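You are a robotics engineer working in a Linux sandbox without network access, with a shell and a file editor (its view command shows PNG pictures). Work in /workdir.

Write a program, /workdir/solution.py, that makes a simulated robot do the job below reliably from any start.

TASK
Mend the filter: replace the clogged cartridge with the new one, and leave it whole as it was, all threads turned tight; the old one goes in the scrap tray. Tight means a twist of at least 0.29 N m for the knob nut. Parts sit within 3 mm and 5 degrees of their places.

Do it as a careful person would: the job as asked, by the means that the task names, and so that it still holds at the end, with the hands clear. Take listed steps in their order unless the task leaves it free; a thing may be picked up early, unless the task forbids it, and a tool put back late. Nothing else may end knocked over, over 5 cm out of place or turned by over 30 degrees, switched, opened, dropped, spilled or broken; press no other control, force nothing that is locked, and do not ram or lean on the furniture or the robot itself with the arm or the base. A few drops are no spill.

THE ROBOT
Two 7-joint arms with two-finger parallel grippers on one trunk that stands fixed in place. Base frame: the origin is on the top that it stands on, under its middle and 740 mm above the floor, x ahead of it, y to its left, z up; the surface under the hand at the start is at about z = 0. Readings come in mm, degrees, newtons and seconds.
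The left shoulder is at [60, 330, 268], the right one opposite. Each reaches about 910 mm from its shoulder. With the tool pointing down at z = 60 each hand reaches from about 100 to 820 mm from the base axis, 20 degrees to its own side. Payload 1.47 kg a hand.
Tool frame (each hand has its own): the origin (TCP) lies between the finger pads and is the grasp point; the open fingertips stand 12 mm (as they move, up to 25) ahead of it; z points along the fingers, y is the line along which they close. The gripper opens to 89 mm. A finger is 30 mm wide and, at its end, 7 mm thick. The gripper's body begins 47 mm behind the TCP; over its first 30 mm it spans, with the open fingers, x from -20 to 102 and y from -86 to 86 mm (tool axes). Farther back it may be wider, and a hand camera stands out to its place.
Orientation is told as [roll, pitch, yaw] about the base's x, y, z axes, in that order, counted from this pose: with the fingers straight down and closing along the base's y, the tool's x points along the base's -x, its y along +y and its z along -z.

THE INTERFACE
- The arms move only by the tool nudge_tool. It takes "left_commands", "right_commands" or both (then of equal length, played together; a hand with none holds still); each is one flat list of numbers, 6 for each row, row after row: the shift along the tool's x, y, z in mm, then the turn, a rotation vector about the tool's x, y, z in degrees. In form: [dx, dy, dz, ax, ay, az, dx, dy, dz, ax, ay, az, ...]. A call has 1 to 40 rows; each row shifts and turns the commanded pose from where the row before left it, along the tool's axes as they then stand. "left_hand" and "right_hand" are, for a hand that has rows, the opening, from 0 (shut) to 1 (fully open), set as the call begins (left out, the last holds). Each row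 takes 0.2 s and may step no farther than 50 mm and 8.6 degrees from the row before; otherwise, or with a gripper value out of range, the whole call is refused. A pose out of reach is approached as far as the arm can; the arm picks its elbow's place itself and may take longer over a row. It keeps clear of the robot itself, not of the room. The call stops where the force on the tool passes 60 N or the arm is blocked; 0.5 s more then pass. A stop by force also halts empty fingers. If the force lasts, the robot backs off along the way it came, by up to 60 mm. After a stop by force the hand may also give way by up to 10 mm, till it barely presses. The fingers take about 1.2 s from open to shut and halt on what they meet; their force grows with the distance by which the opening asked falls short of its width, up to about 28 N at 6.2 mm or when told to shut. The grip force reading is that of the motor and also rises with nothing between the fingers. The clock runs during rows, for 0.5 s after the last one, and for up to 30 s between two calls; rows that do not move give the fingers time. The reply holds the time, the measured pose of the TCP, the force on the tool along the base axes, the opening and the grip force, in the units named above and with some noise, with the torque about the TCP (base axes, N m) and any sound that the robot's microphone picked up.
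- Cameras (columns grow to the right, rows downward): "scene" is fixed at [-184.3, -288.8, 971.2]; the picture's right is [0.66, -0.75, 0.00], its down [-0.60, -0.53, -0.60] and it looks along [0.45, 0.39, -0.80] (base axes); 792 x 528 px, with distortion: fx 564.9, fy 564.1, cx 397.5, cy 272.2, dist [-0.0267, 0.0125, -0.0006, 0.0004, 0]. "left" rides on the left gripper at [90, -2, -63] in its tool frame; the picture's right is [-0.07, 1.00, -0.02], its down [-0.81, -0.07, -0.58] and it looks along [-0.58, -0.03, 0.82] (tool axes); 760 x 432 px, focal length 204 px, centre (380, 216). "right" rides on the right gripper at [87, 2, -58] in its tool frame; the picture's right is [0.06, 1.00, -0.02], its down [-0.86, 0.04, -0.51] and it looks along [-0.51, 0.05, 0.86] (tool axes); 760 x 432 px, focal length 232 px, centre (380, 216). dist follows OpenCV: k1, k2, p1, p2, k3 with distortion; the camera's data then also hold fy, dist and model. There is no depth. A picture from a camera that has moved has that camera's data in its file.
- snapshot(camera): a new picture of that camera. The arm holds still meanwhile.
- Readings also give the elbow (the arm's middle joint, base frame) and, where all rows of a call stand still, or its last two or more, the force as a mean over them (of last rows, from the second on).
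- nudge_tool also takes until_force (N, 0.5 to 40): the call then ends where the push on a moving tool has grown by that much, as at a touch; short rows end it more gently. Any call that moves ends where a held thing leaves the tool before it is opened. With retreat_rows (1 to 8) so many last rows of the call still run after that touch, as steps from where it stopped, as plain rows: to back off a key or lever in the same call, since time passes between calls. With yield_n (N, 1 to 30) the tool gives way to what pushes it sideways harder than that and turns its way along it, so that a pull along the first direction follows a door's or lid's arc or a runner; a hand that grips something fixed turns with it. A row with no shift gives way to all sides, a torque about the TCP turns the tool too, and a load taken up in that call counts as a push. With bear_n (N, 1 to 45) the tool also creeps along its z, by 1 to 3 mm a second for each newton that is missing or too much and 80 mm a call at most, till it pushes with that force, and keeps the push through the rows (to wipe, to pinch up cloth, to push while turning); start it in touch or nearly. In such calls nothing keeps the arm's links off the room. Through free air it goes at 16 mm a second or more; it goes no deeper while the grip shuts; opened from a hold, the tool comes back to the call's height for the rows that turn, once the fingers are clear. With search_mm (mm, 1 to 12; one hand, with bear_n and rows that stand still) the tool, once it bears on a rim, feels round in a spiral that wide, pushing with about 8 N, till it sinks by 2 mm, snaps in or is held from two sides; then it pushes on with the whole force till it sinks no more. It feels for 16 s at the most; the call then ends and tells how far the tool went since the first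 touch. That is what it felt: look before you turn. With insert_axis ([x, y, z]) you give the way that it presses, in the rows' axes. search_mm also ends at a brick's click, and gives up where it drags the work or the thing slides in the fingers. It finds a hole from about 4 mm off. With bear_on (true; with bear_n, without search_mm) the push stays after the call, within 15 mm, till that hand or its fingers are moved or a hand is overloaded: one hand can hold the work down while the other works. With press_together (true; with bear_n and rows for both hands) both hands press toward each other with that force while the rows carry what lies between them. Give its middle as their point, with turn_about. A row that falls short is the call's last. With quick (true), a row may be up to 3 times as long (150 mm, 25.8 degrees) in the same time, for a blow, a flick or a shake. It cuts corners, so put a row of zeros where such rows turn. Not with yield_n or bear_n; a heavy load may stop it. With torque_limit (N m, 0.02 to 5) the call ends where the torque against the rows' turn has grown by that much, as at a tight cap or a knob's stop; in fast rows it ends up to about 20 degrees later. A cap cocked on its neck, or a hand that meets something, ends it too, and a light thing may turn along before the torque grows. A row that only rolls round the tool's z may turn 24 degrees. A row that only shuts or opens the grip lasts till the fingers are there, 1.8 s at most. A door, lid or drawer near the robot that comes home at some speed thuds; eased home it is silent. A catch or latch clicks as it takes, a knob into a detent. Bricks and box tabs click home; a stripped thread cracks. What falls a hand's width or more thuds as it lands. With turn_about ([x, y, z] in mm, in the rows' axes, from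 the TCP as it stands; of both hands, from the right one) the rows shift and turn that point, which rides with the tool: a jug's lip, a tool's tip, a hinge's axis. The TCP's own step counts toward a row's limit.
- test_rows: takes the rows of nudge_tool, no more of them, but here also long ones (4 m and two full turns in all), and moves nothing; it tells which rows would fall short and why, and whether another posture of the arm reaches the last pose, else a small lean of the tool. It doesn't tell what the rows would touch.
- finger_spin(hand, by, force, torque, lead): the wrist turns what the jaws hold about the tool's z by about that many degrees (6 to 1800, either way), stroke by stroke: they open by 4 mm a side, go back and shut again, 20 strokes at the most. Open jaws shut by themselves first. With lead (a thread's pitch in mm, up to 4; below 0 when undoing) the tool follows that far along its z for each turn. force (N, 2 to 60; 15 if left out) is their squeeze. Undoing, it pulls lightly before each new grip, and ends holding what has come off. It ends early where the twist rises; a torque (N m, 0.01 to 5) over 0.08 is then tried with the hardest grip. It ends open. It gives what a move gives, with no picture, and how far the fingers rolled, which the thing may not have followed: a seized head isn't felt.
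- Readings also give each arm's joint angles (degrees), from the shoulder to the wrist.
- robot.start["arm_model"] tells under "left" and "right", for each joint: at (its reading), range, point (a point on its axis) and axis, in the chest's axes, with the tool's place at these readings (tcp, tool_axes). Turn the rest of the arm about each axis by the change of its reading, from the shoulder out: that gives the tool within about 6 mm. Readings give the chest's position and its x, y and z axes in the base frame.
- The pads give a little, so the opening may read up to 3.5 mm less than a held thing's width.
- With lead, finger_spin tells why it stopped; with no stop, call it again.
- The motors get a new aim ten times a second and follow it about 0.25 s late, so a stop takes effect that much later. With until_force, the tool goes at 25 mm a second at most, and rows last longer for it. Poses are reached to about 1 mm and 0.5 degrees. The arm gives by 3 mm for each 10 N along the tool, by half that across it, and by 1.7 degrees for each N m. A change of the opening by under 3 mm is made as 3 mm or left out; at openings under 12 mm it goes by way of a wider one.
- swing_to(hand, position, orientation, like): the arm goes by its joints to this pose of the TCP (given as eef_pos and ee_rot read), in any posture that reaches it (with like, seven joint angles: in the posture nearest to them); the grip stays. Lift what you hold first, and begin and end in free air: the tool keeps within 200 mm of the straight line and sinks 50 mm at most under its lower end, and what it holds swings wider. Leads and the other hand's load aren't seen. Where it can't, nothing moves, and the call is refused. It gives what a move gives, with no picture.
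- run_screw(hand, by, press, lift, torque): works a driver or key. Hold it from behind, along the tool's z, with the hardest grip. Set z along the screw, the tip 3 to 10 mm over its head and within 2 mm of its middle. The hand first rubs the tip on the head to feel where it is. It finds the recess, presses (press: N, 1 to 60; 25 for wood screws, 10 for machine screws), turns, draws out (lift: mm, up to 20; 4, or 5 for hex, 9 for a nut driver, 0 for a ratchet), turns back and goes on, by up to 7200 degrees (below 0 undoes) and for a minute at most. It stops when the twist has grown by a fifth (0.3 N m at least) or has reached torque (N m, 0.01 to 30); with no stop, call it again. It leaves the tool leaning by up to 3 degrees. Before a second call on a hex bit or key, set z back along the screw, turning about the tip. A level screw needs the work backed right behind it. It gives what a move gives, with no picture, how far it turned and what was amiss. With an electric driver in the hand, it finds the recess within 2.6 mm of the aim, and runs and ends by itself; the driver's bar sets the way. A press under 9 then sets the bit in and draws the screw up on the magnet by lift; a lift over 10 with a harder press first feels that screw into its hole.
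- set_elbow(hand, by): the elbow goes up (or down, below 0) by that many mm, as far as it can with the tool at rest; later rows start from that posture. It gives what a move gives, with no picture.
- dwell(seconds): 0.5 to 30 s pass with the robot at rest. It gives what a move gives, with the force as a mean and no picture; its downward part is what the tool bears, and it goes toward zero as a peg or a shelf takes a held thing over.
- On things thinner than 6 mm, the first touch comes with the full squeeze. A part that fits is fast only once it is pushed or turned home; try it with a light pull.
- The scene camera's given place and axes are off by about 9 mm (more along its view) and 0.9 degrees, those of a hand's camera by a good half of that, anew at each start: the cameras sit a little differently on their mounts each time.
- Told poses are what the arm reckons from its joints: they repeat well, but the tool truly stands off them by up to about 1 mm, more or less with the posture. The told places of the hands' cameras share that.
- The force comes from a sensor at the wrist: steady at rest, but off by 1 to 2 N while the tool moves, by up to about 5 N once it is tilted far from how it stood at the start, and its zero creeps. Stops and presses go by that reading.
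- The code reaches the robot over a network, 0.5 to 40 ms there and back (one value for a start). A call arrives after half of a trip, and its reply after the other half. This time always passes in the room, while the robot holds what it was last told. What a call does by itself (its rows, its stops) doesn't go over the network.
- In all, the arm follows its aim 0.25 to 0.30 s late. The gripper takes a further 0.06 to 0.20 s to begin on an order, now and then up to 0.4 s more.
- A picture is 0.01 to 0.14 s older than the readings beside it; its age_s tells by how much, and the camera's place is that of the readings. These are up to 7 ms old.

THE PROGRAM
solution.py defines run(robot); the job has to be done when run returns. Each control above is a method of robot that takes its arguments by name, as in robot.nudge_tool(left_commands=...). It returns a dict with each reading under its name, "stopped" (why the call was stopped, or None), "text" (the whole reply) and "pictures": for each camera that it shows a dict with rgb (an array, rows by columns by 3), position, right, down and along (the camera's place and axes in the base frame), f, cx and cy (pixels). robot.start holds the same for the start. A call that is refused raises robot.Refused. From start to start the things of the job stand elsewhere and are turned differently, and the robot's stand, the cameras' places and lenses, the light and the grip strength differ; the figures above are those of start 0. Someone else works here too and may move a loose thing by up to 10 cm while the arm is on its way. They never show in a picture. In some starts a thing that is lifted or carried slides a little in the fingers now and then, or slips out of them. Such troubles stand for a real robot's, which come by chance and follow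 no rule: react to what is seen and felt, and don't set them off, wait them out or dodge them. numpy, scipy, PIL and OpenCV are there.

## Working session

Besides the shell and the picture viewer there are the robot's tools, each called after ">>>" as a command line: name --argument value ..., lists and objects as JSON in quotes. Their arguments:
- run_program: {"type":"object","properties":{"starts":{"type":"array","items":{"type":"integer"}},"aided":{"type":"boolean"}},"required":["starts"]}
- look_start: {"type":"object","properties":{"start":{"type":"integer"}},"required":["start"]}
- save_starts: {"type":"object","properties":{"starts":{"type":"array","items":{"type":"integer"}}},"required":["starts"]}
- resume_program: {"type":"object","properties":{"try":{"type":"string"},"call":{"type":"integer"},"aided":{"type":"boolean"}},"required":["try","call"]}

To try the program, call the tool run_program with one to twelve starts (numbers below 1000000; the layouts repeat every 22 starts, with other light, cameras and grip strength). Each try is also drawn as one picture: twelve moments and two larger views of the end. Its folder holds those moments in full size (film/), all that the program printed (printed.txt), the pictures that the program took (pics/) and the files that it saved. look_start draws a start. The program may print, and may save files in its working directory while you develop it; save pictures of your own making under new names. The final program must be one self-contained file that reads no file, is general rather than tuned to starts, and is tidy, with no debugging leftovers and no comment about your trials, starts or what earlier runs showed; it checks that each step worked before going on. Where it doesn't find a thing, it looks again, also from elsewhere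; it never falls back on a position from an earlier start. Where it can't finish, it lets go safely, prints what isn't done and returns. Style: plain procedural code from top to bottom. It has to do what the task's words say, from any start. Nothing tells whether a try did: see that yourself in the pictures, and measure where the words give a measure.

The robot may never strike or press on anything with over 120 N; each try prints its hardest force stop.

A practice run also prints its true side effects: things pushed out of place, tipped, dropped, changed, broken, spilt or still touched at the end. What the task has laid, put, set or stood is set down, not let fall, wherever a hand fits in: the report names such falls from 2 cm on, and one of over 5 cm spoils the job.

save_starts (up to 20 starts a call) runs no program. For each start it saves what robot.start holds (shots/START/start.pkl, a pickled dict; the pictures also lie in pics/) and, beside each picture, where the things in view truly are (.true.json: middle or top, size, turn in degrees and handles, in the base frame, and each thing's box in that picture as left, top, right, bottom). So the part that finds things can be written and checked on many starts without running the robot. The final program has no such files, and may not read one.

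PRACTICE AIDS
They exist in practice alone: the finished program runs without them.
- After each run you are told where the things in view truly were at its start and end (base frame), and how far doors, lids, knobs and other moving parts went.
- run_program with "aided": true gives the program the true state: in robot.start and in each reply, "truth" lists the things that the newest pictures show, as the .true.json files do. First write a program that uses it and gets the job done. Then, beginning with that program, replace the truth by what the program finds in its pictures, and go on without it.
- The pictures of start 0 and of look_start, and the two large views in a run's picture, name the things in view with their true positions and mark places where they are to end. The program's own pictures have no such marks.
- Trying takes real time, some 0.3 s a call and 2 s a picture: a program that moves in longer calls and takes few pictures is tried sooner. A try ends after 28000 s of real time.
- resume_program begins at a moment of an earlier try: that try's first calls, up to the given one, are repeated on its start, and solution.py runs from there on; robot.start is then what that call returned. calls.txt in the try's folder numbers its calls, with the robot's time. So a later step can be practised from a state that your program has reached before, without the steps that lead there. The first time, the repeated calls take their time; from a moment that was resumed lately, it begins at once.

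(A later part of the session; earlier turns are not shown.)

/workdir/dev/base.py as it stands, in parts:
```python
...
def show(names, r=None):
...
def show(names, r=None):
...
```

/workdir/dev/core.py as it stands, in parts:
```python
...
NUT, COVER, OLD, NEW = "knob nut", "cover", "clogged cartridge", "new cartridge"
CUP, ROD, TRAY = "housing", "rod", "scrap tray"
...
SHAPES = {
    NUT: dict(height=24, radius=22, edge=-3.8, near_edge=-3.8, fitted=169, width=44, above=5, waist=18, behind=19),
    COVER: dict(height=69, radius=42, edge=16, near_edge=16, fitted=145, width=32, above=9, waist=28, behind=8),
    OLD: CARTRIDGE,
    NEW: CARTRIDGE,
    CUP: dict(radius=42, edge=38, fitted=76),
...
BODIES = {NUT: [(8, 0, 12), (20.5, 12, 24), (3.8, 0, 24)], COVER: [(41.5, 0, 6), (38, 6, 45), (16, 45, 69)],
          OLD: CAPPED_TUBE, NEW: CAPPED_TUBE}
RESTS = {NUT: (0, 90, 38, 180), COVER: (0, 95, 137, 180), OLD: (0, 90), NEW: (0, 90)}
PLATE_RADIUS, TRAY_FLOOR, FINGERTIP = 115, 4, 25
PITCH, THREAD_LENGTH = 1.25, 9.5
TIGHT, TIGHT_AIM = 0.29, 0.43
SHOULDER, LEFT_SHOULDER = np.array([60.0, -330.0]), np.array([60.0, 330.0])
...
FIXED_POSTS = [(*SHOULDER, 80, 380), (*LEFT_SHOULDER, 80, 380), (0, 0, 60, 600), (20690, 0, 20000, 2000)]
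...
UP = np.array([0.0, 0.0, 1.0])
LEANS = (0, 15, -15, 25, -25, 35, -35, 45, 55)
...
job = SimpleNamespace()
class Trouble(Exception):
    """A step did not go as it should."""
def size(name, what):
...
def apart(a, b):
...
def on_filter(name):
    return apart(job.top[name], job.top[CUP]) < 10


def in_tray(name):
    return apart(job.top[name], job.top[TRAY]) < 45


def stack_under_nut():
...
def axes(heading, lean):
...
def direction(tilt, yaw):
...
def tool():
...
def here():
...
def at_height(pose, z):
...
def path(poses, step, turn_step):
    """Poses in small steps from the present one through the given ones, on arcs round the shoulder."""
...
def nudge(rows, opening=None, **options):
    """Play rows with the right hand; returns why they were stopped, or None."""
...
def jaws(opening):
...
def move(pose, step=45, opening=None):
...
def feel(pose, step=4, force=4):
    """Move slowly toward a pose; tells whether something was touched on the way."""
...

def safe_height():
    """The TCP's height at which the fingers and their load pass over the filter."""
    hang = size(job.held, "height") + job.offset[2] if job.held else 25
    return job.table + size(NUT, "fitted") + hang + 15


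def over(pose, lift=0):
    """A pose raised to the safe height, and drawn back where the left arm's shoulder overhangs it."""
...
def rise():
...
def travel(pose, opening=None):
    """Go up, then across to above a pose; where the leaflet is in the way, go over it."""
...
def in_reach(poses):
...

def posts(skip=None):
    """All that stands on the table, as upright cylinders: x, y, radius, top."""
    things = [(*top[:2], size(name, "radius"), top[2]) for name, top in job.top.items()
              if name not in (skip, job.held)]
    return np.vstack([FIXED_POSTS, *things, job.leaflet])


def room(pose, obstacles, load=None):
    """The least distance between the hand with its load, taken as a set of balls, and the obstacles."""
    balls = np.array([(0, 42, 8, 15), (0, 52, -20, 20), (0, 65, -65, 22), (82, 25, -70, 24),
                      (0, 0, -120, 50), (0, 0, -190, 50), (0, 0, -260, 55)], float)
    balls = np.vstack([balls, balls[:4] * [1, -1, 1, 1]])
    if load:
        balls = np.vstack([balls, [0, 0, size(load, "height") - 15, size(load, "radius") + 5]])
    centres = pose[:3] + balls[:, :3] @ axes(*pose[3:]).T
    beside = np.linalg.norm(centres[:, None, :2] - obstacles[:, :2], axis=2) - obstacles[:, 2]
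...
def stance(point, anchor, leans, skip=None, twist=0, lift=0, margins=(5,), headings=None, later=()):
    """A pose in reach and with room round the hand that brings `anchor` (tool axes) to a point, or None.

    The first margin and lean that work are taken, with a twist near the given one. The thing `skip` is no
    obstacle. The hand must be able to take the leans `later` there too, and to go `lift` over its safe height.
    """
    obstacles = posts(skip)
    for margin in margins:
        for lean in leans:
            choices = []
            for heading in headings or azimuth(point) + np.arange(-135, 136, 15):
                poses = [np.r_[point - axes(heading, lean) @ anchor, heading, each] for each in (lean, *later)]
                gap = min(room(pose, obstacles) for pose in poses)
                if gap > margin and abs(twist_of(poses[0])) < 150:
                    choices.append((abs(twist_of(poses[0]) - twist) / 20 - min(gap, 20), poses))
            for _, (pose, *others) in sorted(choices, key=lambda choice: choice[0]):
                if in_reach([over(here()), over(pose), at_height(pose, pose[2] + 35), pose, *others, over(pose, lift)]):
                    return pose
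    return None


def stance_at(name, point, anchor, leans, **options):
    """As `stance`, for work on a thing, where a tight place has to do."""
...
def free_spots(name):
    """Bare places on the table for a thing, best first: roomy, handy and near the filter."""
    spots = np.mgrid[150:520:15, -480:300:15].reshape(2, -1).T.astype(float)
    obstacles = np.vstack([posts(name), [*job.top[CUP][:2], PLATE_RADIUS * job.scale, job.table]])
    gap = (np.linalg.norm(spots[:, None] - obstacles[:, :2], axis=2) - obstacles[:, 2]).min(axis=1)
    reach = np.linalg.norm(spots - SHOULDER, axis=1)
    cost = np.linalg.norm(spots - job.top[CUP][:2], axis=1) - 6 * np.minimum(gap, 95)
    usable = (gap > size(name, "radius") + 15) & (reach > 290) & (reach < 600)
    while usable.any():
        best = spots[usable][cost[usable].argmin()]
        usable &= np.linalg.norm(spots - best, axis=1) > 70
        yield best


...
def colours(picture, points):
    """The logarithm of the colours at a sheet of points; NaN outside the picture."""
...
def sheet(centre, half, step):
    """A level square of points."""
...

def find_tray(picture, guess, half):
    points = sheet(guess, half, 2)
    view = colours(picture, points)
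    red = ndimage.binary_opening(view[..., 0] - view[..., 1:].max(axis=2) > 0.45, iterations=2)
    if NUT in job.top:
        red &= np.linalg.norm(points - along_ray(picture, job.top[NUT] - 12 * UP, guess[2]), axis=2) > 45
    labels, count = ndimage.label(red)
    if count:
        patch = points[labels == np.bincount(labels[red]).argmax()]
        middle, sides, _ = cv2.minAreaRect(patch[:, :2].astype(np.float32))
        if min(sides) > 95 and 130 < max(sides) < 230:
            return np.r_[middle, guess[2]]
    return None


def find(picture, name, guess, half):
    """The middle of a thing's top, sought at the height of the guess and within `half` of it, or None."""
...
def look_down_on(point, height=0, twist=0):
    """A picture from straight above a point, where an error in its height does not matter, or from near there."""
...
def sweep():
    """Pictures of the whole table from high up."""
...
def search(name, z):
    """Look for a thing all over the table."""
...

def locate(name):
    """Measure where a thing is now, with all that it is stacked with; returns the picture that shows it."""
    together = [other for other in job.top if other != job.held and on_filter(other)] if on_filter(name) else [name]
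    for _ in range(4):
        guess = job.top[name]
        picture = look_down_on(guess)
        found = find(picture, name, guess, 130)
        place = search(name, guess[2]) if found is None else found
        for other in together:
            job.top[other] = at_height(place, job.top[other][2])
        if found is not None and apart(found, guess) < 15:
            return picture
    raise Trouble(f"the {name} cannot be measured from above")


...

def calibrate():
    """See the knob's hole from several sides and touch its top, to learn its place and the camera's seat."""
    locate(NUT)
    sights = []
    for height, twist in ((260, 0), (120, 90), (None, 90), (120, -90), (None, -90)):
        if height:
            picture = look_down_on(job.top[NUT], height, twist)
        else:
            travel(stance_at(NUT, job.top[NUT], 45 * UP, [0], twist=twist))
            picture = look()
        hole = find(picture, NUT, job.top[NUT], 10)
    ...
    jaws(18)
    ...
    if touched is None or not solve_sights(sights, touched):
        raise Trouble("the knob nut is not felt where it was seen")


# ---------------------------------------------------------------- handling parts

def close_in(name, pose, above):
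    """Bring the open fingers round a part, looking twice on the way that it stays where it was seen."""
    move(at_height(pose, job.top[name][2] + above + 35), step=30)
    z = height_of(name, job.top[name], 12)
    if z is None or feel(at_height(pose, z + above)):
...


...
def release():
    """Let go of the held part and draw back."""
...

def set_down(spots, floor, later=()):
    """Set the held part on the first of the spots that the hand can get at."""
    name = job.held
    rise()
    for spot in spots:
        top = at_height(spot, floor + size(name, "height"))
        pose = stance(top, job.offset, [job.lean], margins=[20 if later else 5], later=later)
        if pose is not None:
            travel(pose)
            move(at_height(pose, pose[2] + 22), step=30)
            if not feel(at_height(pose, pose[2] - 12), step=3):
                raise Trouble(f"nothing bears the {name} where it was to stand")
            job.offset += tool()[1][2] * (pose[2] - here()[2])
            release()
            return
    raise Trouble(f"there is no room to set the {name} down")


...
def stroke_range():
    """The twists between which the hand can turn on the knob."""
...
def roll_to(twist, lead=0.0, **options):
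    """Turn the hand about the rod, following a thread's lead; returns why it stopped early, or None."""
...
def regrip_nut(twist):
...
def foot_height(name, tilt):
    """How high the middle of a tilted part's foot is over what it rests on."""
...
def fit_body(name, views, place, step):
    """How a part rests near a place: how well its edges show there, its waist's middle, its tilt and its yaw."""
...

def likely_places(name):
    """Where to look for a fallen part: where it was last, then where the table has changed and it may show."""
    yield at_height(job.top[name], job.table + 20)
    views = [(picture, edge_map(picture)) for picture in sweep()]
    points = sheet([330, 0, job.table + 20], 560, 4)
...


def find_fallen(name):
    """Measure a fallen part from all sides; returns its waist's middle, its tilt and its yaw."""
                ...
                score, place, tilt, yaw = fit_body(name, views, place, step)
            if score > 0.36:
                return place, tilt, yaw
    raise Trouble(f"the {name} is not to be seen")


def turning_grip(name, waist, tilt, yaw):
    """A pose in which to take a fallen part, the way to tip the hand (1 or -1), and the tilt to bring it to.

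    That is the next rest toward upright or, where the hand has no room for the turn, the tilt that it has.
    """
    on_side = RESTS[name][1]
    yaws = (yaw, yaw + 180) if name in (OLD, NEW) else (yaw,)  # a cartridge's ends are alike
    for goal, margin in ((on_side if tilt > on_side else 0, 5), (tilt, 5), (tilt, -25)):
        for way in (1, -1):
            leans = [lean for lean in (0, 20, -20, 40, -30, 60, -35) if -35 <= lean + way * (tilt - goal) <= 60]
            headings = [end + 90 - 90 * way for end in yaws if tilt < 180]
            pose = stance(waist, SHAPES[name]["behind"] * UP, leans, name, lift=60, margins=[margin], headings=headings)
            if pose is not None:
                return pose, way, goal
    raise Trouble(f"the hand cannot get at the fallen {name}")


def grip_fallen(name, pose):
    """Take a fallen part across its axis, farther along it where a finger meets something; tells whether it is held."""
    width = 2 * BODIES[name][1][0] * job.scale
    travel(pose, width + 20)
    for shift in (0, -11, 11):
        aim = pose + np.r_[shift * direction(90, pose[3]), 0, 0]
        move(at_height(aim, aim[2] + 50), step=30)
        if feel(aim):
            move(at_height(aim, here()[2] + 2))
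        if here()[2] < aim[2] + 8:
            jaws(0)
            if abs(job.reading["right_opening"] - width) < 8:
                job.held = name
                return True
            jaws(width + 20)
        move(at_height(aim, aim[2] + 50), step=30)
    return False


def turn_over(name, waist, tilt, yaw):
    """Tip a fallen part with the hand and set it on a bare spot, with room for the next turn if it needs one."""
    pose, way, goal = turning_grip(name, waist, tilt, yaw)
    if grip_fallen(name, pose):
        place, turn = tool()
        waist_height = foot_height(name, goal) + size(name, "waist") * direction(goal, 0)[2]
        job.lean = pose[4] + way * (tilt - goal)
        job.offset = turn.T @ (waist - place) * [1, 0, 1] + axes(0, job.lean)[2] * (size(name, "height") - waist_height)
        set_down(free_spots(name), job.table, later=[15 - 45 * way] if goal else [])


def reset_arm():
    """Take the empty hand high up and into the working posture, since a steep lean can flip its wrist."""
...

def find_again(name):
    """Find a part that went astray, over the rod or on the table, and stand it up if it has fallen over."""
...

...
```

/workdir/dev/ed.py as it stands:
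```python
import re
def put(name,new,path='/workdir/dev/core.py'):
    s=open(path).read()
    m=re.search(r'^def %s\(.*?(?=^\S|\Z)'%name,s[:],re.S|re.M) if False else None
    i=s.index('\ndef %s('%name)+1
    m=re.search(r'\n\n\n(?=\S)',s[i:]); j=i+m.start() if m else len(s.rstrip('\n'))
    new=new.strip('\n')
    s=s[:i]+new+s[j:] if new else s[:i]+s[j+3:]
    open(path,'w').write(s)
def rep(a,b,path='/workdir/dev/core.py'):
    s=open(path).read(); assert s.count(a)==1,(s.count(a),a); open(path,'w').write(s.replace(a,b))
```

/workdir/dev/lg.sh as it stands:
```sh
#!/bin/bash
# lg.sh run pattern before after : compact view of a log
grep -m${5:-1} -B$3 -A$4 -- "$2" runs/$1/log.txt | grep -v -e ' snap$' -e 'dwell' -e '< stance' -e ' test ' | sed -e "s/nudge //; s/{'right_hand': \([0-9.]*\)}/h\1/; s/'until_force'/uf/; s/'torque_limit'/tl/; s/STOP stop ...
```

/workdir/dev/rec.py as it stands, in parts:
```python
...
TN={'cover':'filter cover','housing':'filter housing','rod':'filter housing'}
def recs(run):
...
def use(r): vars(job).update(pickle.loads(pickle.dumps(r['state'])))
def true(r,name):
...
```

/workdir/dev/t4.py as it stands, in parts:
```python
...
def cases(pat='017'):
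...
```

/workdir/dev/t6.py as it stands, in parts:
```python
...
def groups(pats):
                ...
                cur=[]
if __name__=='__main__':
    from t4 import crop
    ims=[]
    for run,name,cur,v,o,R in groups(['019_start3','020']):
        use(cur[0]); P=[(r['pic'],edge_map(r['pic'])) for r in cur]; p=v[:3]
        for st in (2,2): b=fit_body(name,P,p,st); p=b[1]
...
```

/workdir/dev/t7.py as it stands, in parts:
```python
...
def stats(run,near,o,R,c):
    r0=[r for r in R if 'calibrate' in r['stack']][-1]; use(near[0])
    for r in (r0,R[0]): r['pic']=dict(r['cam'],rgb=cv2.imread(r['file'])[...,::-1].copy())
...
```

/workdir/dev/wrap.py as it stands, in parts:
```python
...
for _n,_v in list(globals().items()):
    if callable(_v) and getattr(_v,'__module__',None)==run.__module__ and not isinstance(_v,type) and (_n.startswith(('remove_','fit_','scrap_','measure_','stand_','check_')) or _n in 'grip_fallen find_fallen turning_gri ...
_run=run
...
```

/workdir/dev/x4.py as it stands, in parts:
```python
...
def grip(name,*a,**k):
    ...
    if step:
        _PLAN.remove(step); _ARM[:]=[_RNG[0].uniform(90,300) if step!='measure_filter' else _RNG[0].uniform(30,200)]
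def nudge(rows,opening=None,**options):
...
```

```bash
cd /workdir && cp dev/core.py dev/core_v3.py && python3 - <<'E'
import sys; sys.path.insert(0,'dev')
from ed import *
rep("return apart(job.top[name], job.top[CUP]) < 10","return apart(job.top[name], job.top[CUP]) < 35")
put('in_tray','''
def in_tray(name):
    return cv2.pointPolygonTest(job.tray_corners, (job.top[name] - job.top[TRAY])[:2].tolist(), True) > 15
''')
put('posts','''
def posts(skip=None):
    """All that stands on the table, as upright cylinders: x, y, radius, top."""
    things = [(*top[:2], size(name, "radius"), top[2]) for name, top in job.top.items()
              if name not in (skip, job.held, TRAY)]
    if TRAY in job.top:
        rim = np.linspace(job.tray_corners, np.roll(job.tray_corners, 1, axis=0), 15).reshape(-1, 2)
        things += [(*job.top[TRAY][:2] + point, 3, job.top[TRAY][2]) for point in rim]
    return np.vstack([FIXED_POSTS, *things, job.leaflet])


def clearance(points, obstacles):
    """How far points lie from the nearest of the obstacles, seen from above."""
    return (np.linalg.norm(points[..., None, :2] - obstacles[:, :2], axis=-1) - obstacles[:, 2]).min(axis=-1)
''')
rep('''    obstacles = np.vstack([posts(name), [*job.top[CUP][:2], PLATE_RADIUS * job.scale, job.table]])
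    gap = (np.linalg.norm(spots[:, None] - obstacles[:, :2], axis=2) - obstacles[:, 2]).min(axis=1)
''','''    floors = [(*job.top[CUP][:2], PLATE_RADIUS * job.scale, 0), (*job.top[TRAY][:2], size(TRAY, "radius"), 0)]
    gap = clearance(spots, np.vstack([posts(name), floors]))
''')
rep('''def find_tray(picture, guess, half):
''','''def find_tray(picture, guess, half):
    """The middle of the red tray's rim, or None; notes its corners."""
''')
rep('''        middle, sides, _ = cv2.minAreaRect''','''        middle, sides, angle = cv2.minAreaRect''')
rep('''            return np.r_[middle, guess[2]]
''','''            job.tray_corners = cv2.boxPoints(((0, 0), sides, angle))
            return np.r_[middle, guess[2]]
''')
rep('''                if in_reach([over(here()), over(pose), at_height(pose, pose[2] + 35), pose, *others, over(pose, lift)]):
''','''                way_in = [over(here()), over(pose), at_height(pose, pose[2] + 35), pose, *others]
                if in_reach([*way_in, over(way_in[-1], lift)]):
''')
rep('''    locate(NUT)
    sights = []
''','''    red, green, _ = colours(locate(NUT), sheet(job.top[NUT], 12, 2)).T
    job.orange = np.median(red - green)
    sights = []
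''')
rep('''    move(at_height(pose, job.top[name][2] + above + 35), step=30)
''','''    if approach(at_height(pose, job.top[name][2] + above + 35)):
        return False
''')
rep('''def safe_height():''','''def approach(pose):
    """Move through what should be free air; tells whether something was in the way."""
    return feel(pose, step=20, force=8)


def safe_height():''')
put('set_down','''
def set_down(spots, floor, later=()):
    """Set the held part on the first of the spots that the hand can get at and that bears it where it should."""
    name = job.held
    rise()
    for spot in spots:
        top = at_height(spot, floor + size(name, "height"))
        pose = stance(top, job.offset, [job.lean], lift=20 * len(later), margins=[5 + 15 * len(later)], later=later)
        if pose is not None:
            travel(pose)
            if not approach(at_height(pose, pose[2] + 15)) and feel(at_height(pose, pose[2] - 15), step=3):
                job.offset += tool()[1][2] * (pose[2] - here()[2])
                release()
                return
    raise Trouble(f"there is no room to set the {name} down")
''')
put('unscrew','''
def pull_off():
    """Pull lightly on the held nut, and a little harder where it gives; tells whether it has left its thread."""
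    start = here()[2]
    for force in (3, 4, 5):
        nudge([[0, 0, -0.5, 0, 0, 0]] * 10, until_force=force)
        if not 0.5 < here()[2] - start < 3:
            break
    return here()[2] - start > 2


def unscrew():
    """Loosen the held nut, bearing down so that the housing stays, and undo it stroke by stroke till it is off."""
    low, high = stroke_range()
    nudge([[0, 0, 0, 0, 0, 0]] * 3 + [[0, 0, 0, 0, 0, -5]] * 8, bear_n=6)
    regrip_nut(low)
    for _ in range(3000 // (high - low)):
        on_thread = here()[2] - job.offset[2] < job.table + size(NUT, "fitted") + THREAD_LENGTH
        roll_to(high, PITCH * job.scale * on_thread, torque_limit=0.3)
        if pull_off():
            return
        regrip_nut(low)
    raise Trouble("the knob nut does not come off")
''')
put('edge_map','''
def edge_map(picture, name):
    """Each pixel's edge as a complex number: its strength, and twice the angle of its normal.

    For the nut only the edges near its colour count.
    """
    shades = np.log(picture["rgb"] + 20.0)
    across, down = (ndimage.gaussian_filter(shades, (1, 1, 0), order) for order in ((0, 1, 0), (1, 0, 0)))
    edges = ndimage.gaussian_filter(((across + 1j * down) ** 2).sum(axis=2), 0.7)
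    if name == NUT:
        red, green, blue = np.log(picture["rgb"] + 10.0).transpose(2, 0, 1)
        orange = ndimage.binary_opening((abs(red - green - job.orange) < 0.22) & (green - blue > 0.2), np.ones((3, 3)))
        edges *= ndimage.maximum_filter(orange, 17)
    return edges / (np.abs(edges) + 0.01)
''')
s=open('dev/core.py').read().replace('edge_map(picture))','edge_map(picture, name))'); open('dev/core.py','w').write(s)
E
cat > dev/t8.py <<'E'
from t6 import *
from t4 import cases
def ref(R):
    r0=[r for r in R if 'calibrate' in r['stack']][0]; pic=dict(r0['cam'],rgb=cv2.imread(r0['file'])[...,::-1].copy())
    c=colours(pic,sheet(true(r0,NUT),12,2)); job.orange=np.nanmedian(c[...,0]-c[...,1]); job.tray_corners=np.zeros((4,2),np.float32)
T={};F={}
def go(run,name,cur,p,o,R,steps):
    use(cur[0]); ref(R); P=[(r['pic'],edge_map(r['pic'],name)) for r in cur]
    for st in steps: b=fit_body(name,P,p,st); p=b[1]
    job.top.pop(TRAY); c=clearance(p,posts(name))
    if apart(p,o['centre'])<12 and abs((b[2]-o['tilt']+90)%180-90)<12: T.setdefault((name,b[2]),[]).append('%d'%(100*b[0])+('c%d'%c if c<25 else ''))
    elif b[0]>.27: F.setdefault(name,[]).append('%s:%d@%d/%d c%d'%(run[9:],100*b[0],b[2],o['tilt'],c))
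if __name__=='__main__':
    for run,name,cur,v,o,R in groups(['019_start3','020']): go(run,name,cur,v[:3],o,R,(2,2))
    for run,name,far,near in cases():
        o=near[-1]['truth'][TN.get(name,name)]; go(run,name,near,np.array(o['centre'])+[15,-17,0],o,recs(run),(5,2,2))
    for k in sorted(T): print(k,' '.join(sorted(T[k])))
    for k in F: print('FALSE',k,'; '.join(F[k]))
E
time python3 dev/t8.py
```

```text
('clogged cartridge', 90) 42 48 52 54 58 58 58 60 63c-6 64 64 64
('cover', 0) 53 58 63 64 67 68 70 70 71
('cover', 95) 41 42 43 46
('cover', 137) 47 47 50
('knob nut', 0) 0 55 56c12 62 63 64 66 66 66 67 67 67 71
('knob nut', 38) 51 66
('knob nut', 90) 41 44 49 51 52 53 53 54 55 57 58
('knob nut', 180) 45c14 48 48 48c9 49 53 55 55 56 57 58 58 59 60 60 67 68c22
('new cartridge', 0) 60 65
('new cartridge', 90) 51 52c14 56 56 58 59 60 62 64 65 66 67
FALSE knob nut 22:59@180/10 c127; 22:60@180/153 c20; 26:56@180/93 c85; 29:33@180/90 c-3
FALSE cover 23:34@95/39 c-1; 23:39@180/39 c109; 23:36@180/55 c109; 23:27@95/96 c112
FALSE new cartridge 25:30@90/90 c72; 26:28@90/90 c103; 32:27@90/90 c15; 32:27@90/90 c35
FALSE clogged cartridge 33:31@90/90 c94
real	6m0.106s
user	5m53.031s
sys	0m2.010s
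```

```bash
cd /workdir && python3 - <<'E'
import sys; sys.path.insert(0,'dev')
from ed import *
put('locate','''
def locate(name):
    """Measure where a thing is now, with all that it is stacked with; returns the picture that shows it."""
    together = [other for other in job.top if other != job.held and on_filter(other)] if on_filter(name) else [name]
    guess = job.top[name]
    for _ in range(4):
        picture = look_down_on(guess)
        found = find(picture, name, guess, 130)
        if found is not None and apart(found, guess) < 15:
            job.top.update({other: at_height(found, job.top[other][2]) for other in together})
            return picture
        guess = search(name, guess[2]) if found is None else found
    raise Trouble(f"the {name} cannot be measured from above")
''')
put('likely_places','''
def vacant(place, name):
    """Whether no other tall thing takes up a place."""
    others = posts(name)
    return clearance(place, others[others[:, 3] > job.table + 45]) > 1


def likely_places(name):
    """Where to look for a fallen part: where it was last, then where the table has changed and it may show."""
    yield at_height(job.top[name], job.table + 20)
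    views = [(picture, edge_map(picture, name)) for picture in sweep()]
    points = sheet([330, 0, job.table + 20], 560, 4)
    changes = [colours(now, points) - colours(then, points) for then, (now, _) in zip(job.survey, views)]
    changes = np.linalg.norm([change - np.nanmedian(change, axis=(0, 1)) for change in changes], axis=3)
    change = ndimage.gaussian_filter(np.nan_to_num(np.sort(changes, axis=0)[:2].mean(axis=0)).clip(0, 0.6), 3)
    change[(np.linalg.norm(points[..., :2] - SHOULDER, axis=2) > 800) | (abs(points[..., 0] - 330) > 360)] = 0
    fits = []
    for _ in range(25):
        place = points[np.unravel_index(change.argmax(), change.shape)]
        change[np.linalg.norm(points - place, axis=2) < 40] = 0
        fits.append(fit_body(name, views, place, 5))
    visited = []
    for score, place, _, _ in sorted(fits, key=lambda fit: -fit[0]):
        if score > 0.12 and len(visited) < 4 and vacant(place, name) and all(apart(place, p) > 35 for p in visited):
            visited.append(place)
            yield place
''')
rep("            if score > 0.36:\n","            if score > 0.37 and vacant(place, name):\n")
put('turning_grip','''
def turning_grip(name, waist, tilt, yaw):
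    """A pose in which to take a fallen part, the way to tip the hand (1 or -1), and the tilt to bring it to.

    That is the next rest toward upright or, where the hand has no room for the turn, the tilt that it has.
    The pose is None where the part is hemmed in.
    """
    on_side = RESTS[name][1]
    yaws = (yaw, yaw + 180) if name in (OLD, NEW) else (yaw,)  # a cartridge's ends are alike
    for goal, margin in ((on_side if tilt > on_side else 0, 5), (tilt, 5), (tilt, -10)):
        for way in (1, -1):
            leans = [lean for lean in (0, 20, -20, 40, -30, 60, -35) if -35 <= lean + way * (tilt - goal) <= 60]
            headings = [end + 90 - 90 * way for end in yaws if tilt < 180]
            pose = stance(waist, SHAPES[name]["behind"] * UP, leans, name, lift=size(name, "height") / 2,
                          margins=[margin], headings=headings)
            if pose is not None:
                return pose, way, goal
    return None, 1, tilt
''')
put('grip_fallen','''
def grip_fallen(name, pose):
    """Take a fallen part across its axis; tells whether it is held."""
    width = 2 * BODIES[name][1][0] * job.scale
    travel(pose, width + 20)
    if approach(at_height(pose, pose[2] + 40)) or feel(pose):
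        if here()[2] > pose[2] + 7:
            return False
        move(at_height(pose, here()[2] + 2))
    jaws(0)
    if abs(job.reading["right_opening"] - width - 1) > 4:
        jaws(width + 20)
        return False
    job.held = name
    return True


def drag_out(name, waist, tilt):
    """Press the shut fingertips on a part that is hemmed in and draw it a little toward the open."""
    rise()
    obstacles = posts(name)
    way = max((30 * direction(90, yaw) for yaw in range(0, 360, 20)), key=lambda way: clearance(waist + way, obstacles))
    pose = stance_at(name, waist - way / 5, FINGERTIP * UP, LEANS)
    travel(pose, 14)
    if feel(pose, step=8):
        feel(here() + np.r_[way, 0, 0] - [0, 0, 2.5, 0, 0], force=12)
''')
rep('''    if grip_fallen(name, pose):
        place, turn = tool()
        waist_height = foot_height(name, goal) + size(name, "waist") * direction(goal, 0)[2]
        job.lean = pose[4] + way * (tilt - goal)
        job.offset = turn.T @ (waist - place) * [1, 0, 1] + axes(0, job.lean)[2] * (size(name, "height") - waist_height)
        set_down(free_spots(name), job.table, later=[15 - 45 * way] if goal else [])
''','''    if pose is None or not grip_fallen(name, pose):
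        drag_out(name, waist)
        return
    place, turn = tool()
    waist_height = foot_height(name, goal) + size(name, "waist") * direction(goal, 0)[2]
    job.lean = pose[4] + way * (tilt - goal)
    job.offset = turn.T @ (waist - place) * [1, 0, 1] + axes(0, job.lean)[2] * (size(name, "height") - waist_height)
    set_down(free_spots(name), job.table, later=[15 - 45 * way] if goal else [])
''')
put('drag_out','''
def drag_out(name, waist):
    """Press the shut fingertips on a part that is hemmed in and draw it a little toward the open."""
    rise()
    ways = np.array([30 * direction(90, yaw) for yaw in range(0, 360, 20)])
    way = ways[clearance(waist + ways, posts(name)).argmax()]
    pose = stance_at(name, waist - way / 6, FINGERTIP * UP, LEANS)
    travel(pose, 0)
    if feel(pose, step=8):
        feel(here() - [0, 0, 2, 0, 0], force=12)
        feel(here() + np.r_[way, 0, 0], force=12)
''')
put('find_again','''
def find_over_rod(name):
    """The top of a part that has fallen back over the rod, where the cover may hang on its tip; else None."""
    seat = at_height(job.top[ROD], job.table + size(name, "fitted"))
    picture = look_down_on(seat)
    for lift in range(0, 41, 10) if name == COVER else [0]:
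        found = find(picture, name, seat + lift * UP, 0)
        if found is not None and apart(found, seat) < 8 + lift / 2:
            return found
    return None


def find_again(name):
    """Find a part that went astray, and stand it up if it has fallen over."""
    reset_arm()
    found = find_over_rod(name)
    if found is not None:
        job.top[name] = found
        return
    locate(TRAY)
    for _ in range(6):
        waist, tilt, yaw = find_fallen(name)
        job.top[name] = at_height(waist, waist[2] - size(name, "waist") + size(name, "height"))
        if tilt == 0 or name == OLD and in_tray(OLD):
            return
        turn_over(name, waist, tilt, yaw)
        reset_arm()
    raise Trouble(f"the {name} cannot be stood up")
''')
rep("'grip_fallen find_fallen","'drag_out pull_off grip_fallen find_fallen",'dev/wrap.py')
rep("uniform(90,300) if step!='measure_filter' else _RNG[0].uniform(30,200)","uniform(90,300) if step not in('measure_filter','remove_cover') else _RNG[0].uniform(50,200 if name==NUT else 110)",'dev/x4.py')
E
awk 'length>120' dev/core.py; cd dev; python3 - <<'E'
from t8 import *
for d in sorted(glob.glob('/workdir/runs/017*')+glob.glob('/workdir/runs/020*')):
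    try: R=recs(d.split('/')[-1])[:12]; use(R[-1]); ref(R); print(d[-2:],'%.2f'%job.orange,end='; ')
    except Exception as e: print(d[-2:],'x',end='; ')
E
```

```text
t1 0.58; 12 0.73; 13 0.51; 14 0.85; 15 0.62; 16 0.66; 17 0.72; 18 0.79; 19 0.70; 20 0.63; 21 0.67; t6 0.92; 22 0.75; 23 0.62; 24 0.86; 25 0.75; 26 0.65; 27 0.84; 28 0.71; 29 0.84; 30 0.71; 31 0.51; 32 0.74; 33 0.73; 
```

```bash
cd /workdir && python3 - <<'E'
import sys; sys.path.insert(0,'dev')
from ed import *
rep('''    red, green, _ = colours(locate(NUT), sheet(job.top[NUT], 12, 2)).T
    job.orange = np.median(red - green)
''','''    locate(NUT)
''')
rep('''        raise Trouble("the knob nut is not felt where it was seen")
''','''        raise Trouble("the knob nut is not felt where it was seen")
    red, green, _ = colours(sights[-1][0], sheet(job.top[NUT], 12, 2)).T
    job.orange = np.nanmedian(red - green)
''')
rep("to learn its place and the camera's seat","to learn its place, its colour and the camera's seat")
rep('''"""See the knob's hole from several sides and touch its top, to learn''','''"""See the knob from several sides and touch it, to learn''')
rep("if 'calibrate' in r['stack']][0]","if 'calibrate' in r['stack']][-1]",'dev/t8.py')
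E
cd dev; python3 - <<'E'
from t8 import *
for run,name,far,near in cases():
    o=near[-1]['truth'][TN.get(name,name)]
    if name==NUT and o['tilt']==0: T.clear(); go(run,name,near,np.array(o['centre'])+[15,-17,0],o,recs(run),(5,2,2)); print(run,T,job.orange)
E
cd ..; (cat dev/core.py dev/wrap.py dev/x4.py; echo SEED=1) > solution.py; python3 -c "import solution"
```

```text
017_start13 {('knob nut', 0): ['56c12']} 0.4378333
017_start15 {('knob nut', 0): ['71']} 0.53898
017_start17 {('knob nut', 0): ['63']} 0.6400137
017_start19 {('knob nut', 0): ['62']} 0.6010456
```

```bash
cd /workdir && python3 - <<'E'
import sys; sys.path.insert(0,'dev')
from ed import *
put('unscrew','''
def unscrew():
    """Loosen the held nut, bearing down so that the housing stays, and undo it stroke by stroke till it is off."""
    if pull_off():
        return
    low, high = stroke_range()
    nudge([[0, 0, 0, 0, 0, 0]] * 3 + [[0, 0, 0, 0, 0, -5]] * 8, bear_n=6)
    for _ in range(MOST_TURNING // (high - low)):
        regrip_nut(low)
        on_thread = here()[2] - job.offset[2] < job.table + size(NUT, "fitted") + THREAD_LENGTH
        roll_to(high, PITCH * job.scale * on_thread, torque_limit=0.3)
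        if pull_off():
            return
    raise Trouble("the knob nut does not come off")
''')
rep("for _ in range(3000 // (high - low)):","for _ in range(MOST_TURNING // (high - low)):")
rep("PITCH, THREAD_LENGTH = 1.25, 9.5","PITCH, THREAD_LENGTH, MOST_TURNING = 1.25, 9.5, 3600")
E
(cat dev/core.py dev/wrap.py dev/x4.py; echo SEED=1) > solution.py; python3 -c "import solution"; for f in runs/019*/log.txt; do sed -n '/> screw_down/,$p' $f | grep -c torque_limit; done | tr '\n' ' '
```

```text
10 9 12 11 11 12 11 0 11 9 8 11 
```

>>> run_program --starts '[22,23,27,28,29,31,33,34,35,36]' --aided true

```text
start 22: the program ran to its end; ended at 733 s after 493 calls; force stops 0; side effects: none; picture: runs/021_start22/film.png
truly, at the start (base frame, mm): filter housing middle [163.0, 69.0, 74.0], turned -71.0 degrees; new cartridge middle [308.0, 149.0, 41.0], turned -78.0 degrees; filter cover middle [163.0, 69.0, 102.0], turned -71.0 degrees; knob nut middle [163.0, 69.0, 146.0], turned 73.0 degrees; clogged cartridge middle [163.0, 69.0, 65.0], turned -71.0 degrees; tray top [266.0, -178.0, 4.0], turned -82.0 degrees; leaflet middle [579.0, 371.0, 132.0], turned -87.0 degrees; scrap tray middle [266.0, -178.0, 17.0], turned -82.0 degrees
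truly, at the end (base frame, mm): filter housing middle [163.0, 69.0, 74.0], turned -70.0 degrees; new cartridge middle [163.0, 69.0, 65.0], turned -65.0 degrees; filter cover middle [163.0, 69.0, 102.0], turned -71.0 degrees; knob nut middle [163.0, 69.0, 146.0], turned 91.0 degrees; clogged cartridge middle [267.0, -179.0, 45.0], turned -108.0 degrees; tray top [267.0, -177.0, 4.0], turned -82.0 degrees; scrap tray middle [267.0, -177.0, 17.0], turned -82.0 degrees
Trying to take the cover off: the cover slipped out of the fingers.
Trying to put the clogged cartridge in the scrap tray: the clogged cartridge slipped out of the fingers.
Trying to screw the knob nut on tight: the knob nut slipped out of the fingers.
Trying to screw the knob nut on tight: the knob nut slipped out of the fingers.
The filter is mended.
t 732.9 calls 493 scale 0.936 table -0.4

start 23: the program ran to its end; ended at 1507 s after 1153 calls; force stops 0; side effects: none; picture: runs/021_start23/film.png
truly, at the start (base frame, mm): filter housing middle [213.0, 128.0, 73.0], turned -94.0 degrees; new cartridge middle [212.0, 271.0, 39.0], turned 93.0 degrees; filter cover middle [213.0, 128.0, 101.0], turned -94.0 degrees; knob nut middle [213.0, 128.0, 146.0], turned 55.0 degrees; clogged cartridge middle [213.0, 128.0, 63.0], turned -94.0 degrees; tray top [260.0, -184.0, 2.0], turned -85.0 degrees; leaflet middle [456.0, 217.0, 130.0], turned -91.0 degrees; scrap tray middle [260.0, -184.0, 15.0], turned -85.0 degrees
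truly, at the end (base frame, mm): filter housing middle [213.0, 128.0, 73.0], turned -94.0 degrees; new cartridge middle [141.0, 268.0, 23.0], turned 144.0 degrees; filter cover middle [149.0, -31.0, 30.0], turned -122.0 degrees; knob nut middle [431.0, -102.0, 9.0], turned -102.0 degrees; clogged cartridge middle [258.0, -181.0, 43.0], turned -129.0 degrees; tray top [260.0, -184.0, 2.0], turned -85.0 degrees; scrap tray middle [260.0, -184.0, 15.0], turned -85.0 degrees
Trying to take the knob nut off: the knob nut slipped out of the fingers.
Trying to fit the new cartridge: the new cartridge slipped out of the fingers.
Trying to fit the new cartridge: the new cartridge cannot be stood up.
Trying to fit the new cartridge: the new cartridge cannot be stood up.
Trying to fit the new cartridge: the new cartridge cannot be stood up.
Trying to fit the new cartridge: the new cartridge cannot be stood up.
Trying to fit the new cartridge: the new cartridge cannot be stood up.
Not done: fit the new cartridge; put the cover back; screw the knob nut on tight
t 1507.2 calls 1153 scale 0.936 table -0.3

start 27: the program ran to its end; ended at 973 s after 622 calls; force stops 0; side effects: none; picture: runs/021_start27/film.png
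truly, at the start (base frame, mm): filter housing middle [348.0, 95.0, 74.0], turned -147.0 degrees; new cartridge middle [191.0, 145.0, 40.0], turned -68.0 degrees; filter cover middle [348.0, 95.0, 104.0], turned -147.0 degrees; knob nut middle [348.0, 95.0, 149.0], turned -172.0 degrees; clogged cartridge middle [348.0, 95.0, 65.0], turned -147.0 degrees; tray top [302.0, -153.0, 2.0], turned -87.0 degrees; scrap tray middle [302.0, -153.0, 15.0], turned -87.0 degrees; leaflet middle [592.0, 377.0, 130.0], turned -77.0 degrees
truly, at the end (base frame, mm): filter housing middle [348.0, 95.0, 74.0], turned -147.0 degrees; new cartridge middle [348.0, 95.0, 65.0], turned -87.0 degrees; filter cover middle [348.0, 95.0, 104.0], turned -147.0 degrees; knob nut middle [348.0, 95.0, 148.0], turned -145.0 degrees; clogged cartridge middle [294.0, -167.0, 44.0], turned -92.0 degrees; tray top [293.0, -166.0, 2.0], turned -87.0 degrees; scrap tray middle [293.0, -166.0, 15.0], turned -87.0 degrees
Trying to take the knob nut off: the knob nut slipped out of the fingers.
Trying to put the clogged cartridge in the scrap tray: the clogged cartridge slipped out of the fingers.
Trying to screw the knob nut on tight: the knob nut slipped out of the fingers.
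The filter is mended.
t 972.6 calls 622 scale 0.966 table -1.9

start 28: the program ran to its end; ended at 516 s after 366 calls; force stops 0; side effects: none; picture: runs/021_start28/film.png
truly, at the start (base frame, mm): filter housing middle [301.0, -112.0, 71.0], turned -35.0 degrees; new cartridge middle [222.0, 76.0, 36.0], turned -3.0 degrees; filter cover middle [301.0, -112.0, 100.0], turned -35.0 degrees; knob nut middle [301.0, -112.0, 144.0], turned -35.0 degrees; clogged cartridge middle [301.0, -112.0, 61.0], turned -35.0 degrees; leaflet middle [565.0, 128.0, 127.0], turned -90.0 degrees; scrap tray middle [251.0, -337.0, 11.0], turned -88.0 degrees
truly, at the end (base frame, mm): filter housing middle [301.0, -112.0, 71.0], turned -35.0 degrees; new cartridge middle [301.0, -111.0, 61.0], turned -28.0 degrees; filter cover middle [301.0, -111.0, 100.0], turned -40.0 degrees; knob nut middle [301.0, -112.0, 144.0], turned 146.0 degrees; clogged cartridge middle [251.0, -337.0, 40.0], turned -170.0 degrees; scrap tray middle [251.0, -337.0, 11.0], turned -88.0 degrees
Trying to take the knob nut off: the knob nut slipped out of the fingers.
Trying to put the cover back: the cover slipped out of the fingers.
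The filter is mended.
t 516.1 calls 366 scale 0.955 table -5.6

start 29: the program ran to its end; ended at 858 s after 534 calls; force stops 0; side effects: none; picture: runs/021_start29/film.png
truly, at the start (base frame, mm): filter housing middle [265.0, 54.0, 78.0], turned -85.0 degrees; new cartridge middle [389.0, 252.0, 42.0], turned 170.0 degrees; filter cover middle [265.0, 54.0, 108.0], turned -85.0 degrees; knob nut middle [265.0, 54.0, 154.0], turned -85.0 degrees; clogged cartridge middle [265.0, 54.0, 68.0], turned -85.0 degrees; tray top [278.0, -274.0, 3.0], turned -80.0 degrees; leaflet middle [591.0, 139.0, 131.0], turned -78.0 degrees; scrap tray middle [278.0, -274.0, 16.0], turned -80.0 degrees
truly, at the end (base frame, mm): filter housing middle [264.0, 54.0, 78.0], turned -84.0 degrees; new cartridge middle [265.0, 54.0, 68.0], turned 172.0 degrees; filter cover middle [265.0, 55.0, 108.0], turned -99.0 degrees; knob nut middle [264.0, 54.0, 154.0], turned 63.0 degrees; clogged cartridge middle [276.0, -273.0, 46.0], turned -127.0 degrees; tray top [278.0, -274.0, 3.0], turned -80.0 degrees; scrap tray middle [278.0, -274.0, 16.0], turned -80.0 degrees
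Trying to take the knob nut off: the knob nut slipped out of the fingers.
Trying to put the cover back: the cover slipped out of the fingers.
Trying to screw the knob nut on tight: the knob nut slipped out of the fingers.
The filter is mended.
t 858.3 calls 534 scale 0.991 table -0.2

start 31: the program ran to its end; ended at 1080 s after 710 calls; force stops 0; side effects: none; picture: runs/021_start31/film.png
truly, at the start (base frame, mm): filter housing middle [302.0, 32.0, 68.0], turned -75.0 degrees; new cartridge middle [414.0, 144.0, 35.0], turned 95.0 degrees; filter cover middle [302.0, 32.0, 96.0], turned -75.0 degrees; knob nut middle [302.0, 32.0, 140.0], turned -115.0 degrees; clogged cartridge middle [302.0, 32.0, 59.0], turned -75.0 degrees; tray top [290.0, -207.0, -2.0], turned -112.0 degrees; leaflet middle [627.0, 164.0, 127.0], turned -87.0 degrees; scrap tray middle [290.0, -207.0, 12.0], turned -112.0 degrees
truly, at the end (base frame, mm): filter housing middle [305.0, 33.0, 68.0], turned -76.0 degrees; new cartridge middle [304.0, 33.0, 59.0], turned 97.0 degrees; filter cover middle [305.0, 32.0, 96.0], turned -72.0 degrees; knob nut middle [305.0, 33.0, 139.0], turned -139.0 degrees; clogged cartridge middle [290.0, -207.0, 39.0], turned -102.0 degrees; tray top [290.0, -207.0, -2.0], turned -112.0 degrees; scrap tray middle [290.0, -207.0, 13.0], turned -112.0 degrees
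Trying to take the knob nut off: the knob nut slipped out of the fingers.
Trying to screw the knob nut on tight: the knob nut slipped out of the fingers.
Trying to screw the knob nut on tight: the knob nut slipped out of the fingers.
The filter is mended.
t 1080.0 calls 710 scale 0.930 table -5.7

start 33: the program ran to its end; ended at 818 s after 558 calls; force stops 0; side effects: none; picture: runs/021_start33/film.png
truly, at the start (base frame, mm): filter housing middle [202.0, 42.0, 70.0], turned 5.0 degrees; new cartridge middle [222.0, 277.0, 36.0], turned -87.0 degrees; filter cover middle [202.0, 42.0, 99.0], turned 5.0 degrees; knob nut middle [202.0, 42.0, 145.0], turned -5.0 degrees; clogged cartridge middle [202.0, 42.0, 60.0], turned 5.0 degrees; tray top [210.0, -211.0, -2.0], turned -104.0 degrees; leaflet middle [545.0, 238.0, 127.0], turned -87.0 degrees; scrap tray middle [210.0, -211.0, 13.0], turned -104.0 degrees
truly, at the end (base frame, mm): filter housing middle [202.0, 42.0, 70.0], turned 5.0 degrees; new cartridge middle [202.0, 42.0, 60.0], turned -14.0 degrees; filter cover middle [202.0, 42.0, 99.0], turned 6.0 degrees; knob nut middle [202.0, 42.0, 143.0], turned -108.0 degrees; clogged cartridge middle [210.0, -215.0, 40.0], turned -121.0 degrees; tray top [209.0, -217.0, -2.0], turned -103.0 degrees; scrap tray middle [209.0, -217.0, 13.0], turned -103.0 degrees
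Trying to put the clogged cartridge in the scrap tray: the clogged cartridge slipped out of the fingers.
Trying to fit the new cartridge: the new cartridge slipped out of the fingers.
The filter is mended.
t 818.4 calls 558 scale 0.952 table -2.9

start 34: the program ran to its end; ended at 574 s after 369 calls; force stops 0; side effects: none; picture: runs/021_start34/film.png
truly, at the start (base frame, mm): filter housing middle [222.0, -39.0, 69.0], turned -76.0 degrees; new cartridge middle [294.0, 302.0, 34.0], turned -24.0 degrees; filter cover middle [222.0, -39.0, 98.0], turned -76.0 degrees; knob nut middle [222.0, -39.0, 145.0], turned 8.0 degrees; clogged cartridge middle [222.0, -39.0, 59.0], turned -76.0 degrees; tray top [266.0, -310.0, -5.0], turned -93.0 degrees; leaflet middle [554.0, 230.0, 124.0], turned -70.0 degrees; scrap tray middle [266.0, -310.0, 8.0], turned -93.0 degrees
truly, at the end (base frame, mm): filter housing middle [222.0, -38.0, 69.0], turned -76.0 degrees; new cartridge middle [221.0, -38.0, 59.0], turned -33.0 degrees; filter cover middle [221.0, -38.0, 98.0], turned -74.0 degrees; knob nut middle [222.0, -38.0, 143.0], turned 55.0 degrees; clogged cartridge middle [266.0, -309.0, 38.0], turned -131.0 degrees; tray top [267.0, -309.0, -5.0], turned -93.0 degrees; scrap tray middle [267.0, -309.0, 8.0], turned -93.0 degrees
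Trying to take the cover off: the cover slipped out of the fingers.
Trying to screw the knob nut on tight: the knob nut slipped out of the fingers.
The filter is mended.
t 573.7 calls 369 scale 0.964 table -5.0

start 35: the program ran to its end; ended at 671 s after 430 calls; force stops 0; side effects: none; picture: runs/021_start35/film.png
truly, at the start (base frame, mm): filter housing middle [336.0, -8.0, 73.0], turned -34.0 degrees; new cartridge middle [295.0, 159.0, 38.0], turned 95.0 degrees; filter cover middle [336.0, -8.0, 104.0], turned -34.0 degrees; knob nut middle [336.0, -8.0, 150.0], turned 92.0 degrees; clogged cartridge middle [336.0, -8.0, 63.0], turned -34.0 degrees; tray top [262.0, -283.0, -2.0], turned -101.0 degrees; leaflet middle [624.0, 169.0, 127.0], turned -91.0 degrees; scrap tray middle [262.0, -283.0, 10.0], turned -101.0 degrees
truly, at the end (base frame, mm): filter housing middle [336.0, -8.0, 73.0], turned -34.0 degrees; new cartridge middle [335.0, -8.0, 63.0], turned 102.0 degrees; filter cover middle [336.0, -7.0, 104.0], turned -34.0 degrees; knob nut middle [336.0, -8.0, 150.0], turned -47.0 degrees; clogged cartridge middle [263.0, -282.0, 41.0], turned -70.0 degrees; tray top [264.0, -283.0, -2.0], turned -101.0 degrees; scrap tray middle [264.0, -283.0, 10.0], turned -101.0 degrees
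Trying to take the knob nut off: the knob nut slipped out of the fingers.
Trying to fit the new cartridge: the new cartridge slipped out of the fingers.
The filter is mended.
t 671.2 calls 430 scale 1.002 table -7.5

start 36: the program ran to its end; ended at 783 s after 479 calls; force stops 0; side effects: none; picture: runs/021_start36/film.png
truly, at the start (base frame, mm): filter housing middle [291.0, 0.0, 76.0], turned -93.0 degrees; new cartridge middle [352.0, 202.0, 40.0], turned 96.0 degrees; filter cover middle [291.0, 0.0, 107.0], turned -93.0 degrees; knob nut middle [291.0, 0.0, 155.0], turned 130.0 degrees; clogged cartridge middle [291.0, 0.0, 66.0], turned -93.0 degrees; tray top [304.0, -220.0, -1.0], turned -89.0 degrees; scrap tray middle [304.0, -220.0, 12.0], turned -89.0 degrees; leaflet middle [555.0, 172.0, 127.0], turned -94.0 degrees
truly, at the end (base frame, mm): 
Trying to fit the new cartridge: the new cartridge slipped out of the fingers.
Trying to screw the knob nut on tight: the knob nut slipped out of the fingers.
The filter is mended.
t 782.7 calls 479 scale 1.027 table -4.4
```

```bash
cd /workdir; python3 dev/slides2.py 021 | cut -c1-100; dev/sum.sh 021_start23 4 8; W=150 dev/lg.sh 021_start23 '> drag_out' 0 7; for s in 27 33 31; do echo == $s; grep -c '> drag_out' runs/021_start$s/log.txt; done; grep -h '< tighten' runs/021_*/log.txt | tr '\n' ' '
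```

```text
021_22  N(3)(4) CX Oi O W C Ni N tN tN N
021_23  N(4)i tN tN C O(3) Wi tW tW tW tW tW tW tW tW tW tW tW tW tW tW tW tW tW tW tW tW tW tW tW t
021_27  Ni tN tN C OX tO tO tO tO O W C Ni N
021_28  N(2)i C O W Ci C N
021_29  N(2)i tN tN C O W CX C Ni tN tN N
021_31  Ni tN tN C O W C Ni tN tN tN tNX tN tN tN N
021_33  N C Oi tO O Wi tW tW tW W C N
021_34  N Ci C O W C Ni tN tN N
021_35  N(4)i tN tN C O Wi tW(2) W C N
021_36  N(4) C O Wi tW tW W C Ni N
fit 63 [430 -99 16 0 0] INJECT new ! fit_new Trouble('the new slipped out of the fingers') 
fit 57 [142 275 25 90 228] grip (None, 1, 90) 
fit 56 [142 275 25 90 48] grip (None, 1, 90) 
fit 60 [144 275 25 90 228] grip (None, 1, 90) {new [145 275 23] 139 tilt 90} 
fit 58 [144 275 25 90 48] grip (None, 1, 90) 

> drag_out nut [274.0 87.7 21.6]
#124 t192 [274.4 88.3 198.4] rot[0.0 0.3 162.5] F[-0.2 -0.2 0.0] Tz0.01 o58.0 
#126 t193 [277.1 87.4 198.4] rot[0.2 -15.0 122.7] F[0.0 -0.3 0.0] Tz0.01 o0.0 h0.0
#127 t200 [277.0 87.1 48.5] rot[0.3 -14.6 123.2] F[0.0 -0.3 0.4] Tz0.00 o0.0 {uf: 4} STOP 20 the force on the tool changed by as mu
#128 t201 [277.5 87.0 48.5] rot[-0.1 -15.0 123.3] F[-0.6 -1.8 4.9] Tz0.01 o0.0 {uf: 12}
#129 t203 [282.0 56.9 46.6] rot[0.0 -15.1 123.2] F[0.0 -0.2 0.0] Tz0.00 o0.0 {uf: 12}
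#130 t205 [282.2 57.1 46.7] rot[-0.1 -15.1 123.5] F[-0.1 -0.2 0.1] Tz0.00 o88.5 h1.0
== 27
2
== 33
1
== 31
0
< tighten -> 0.48  < tighten -> 0.48  < tighten -> 0.45  < tighten -> 0.43  < tighten -> 0.43  < tighten -> 0.49  < tighten -> 0.59  < tighten -> 0.48  < tighten -> 0.48  
```

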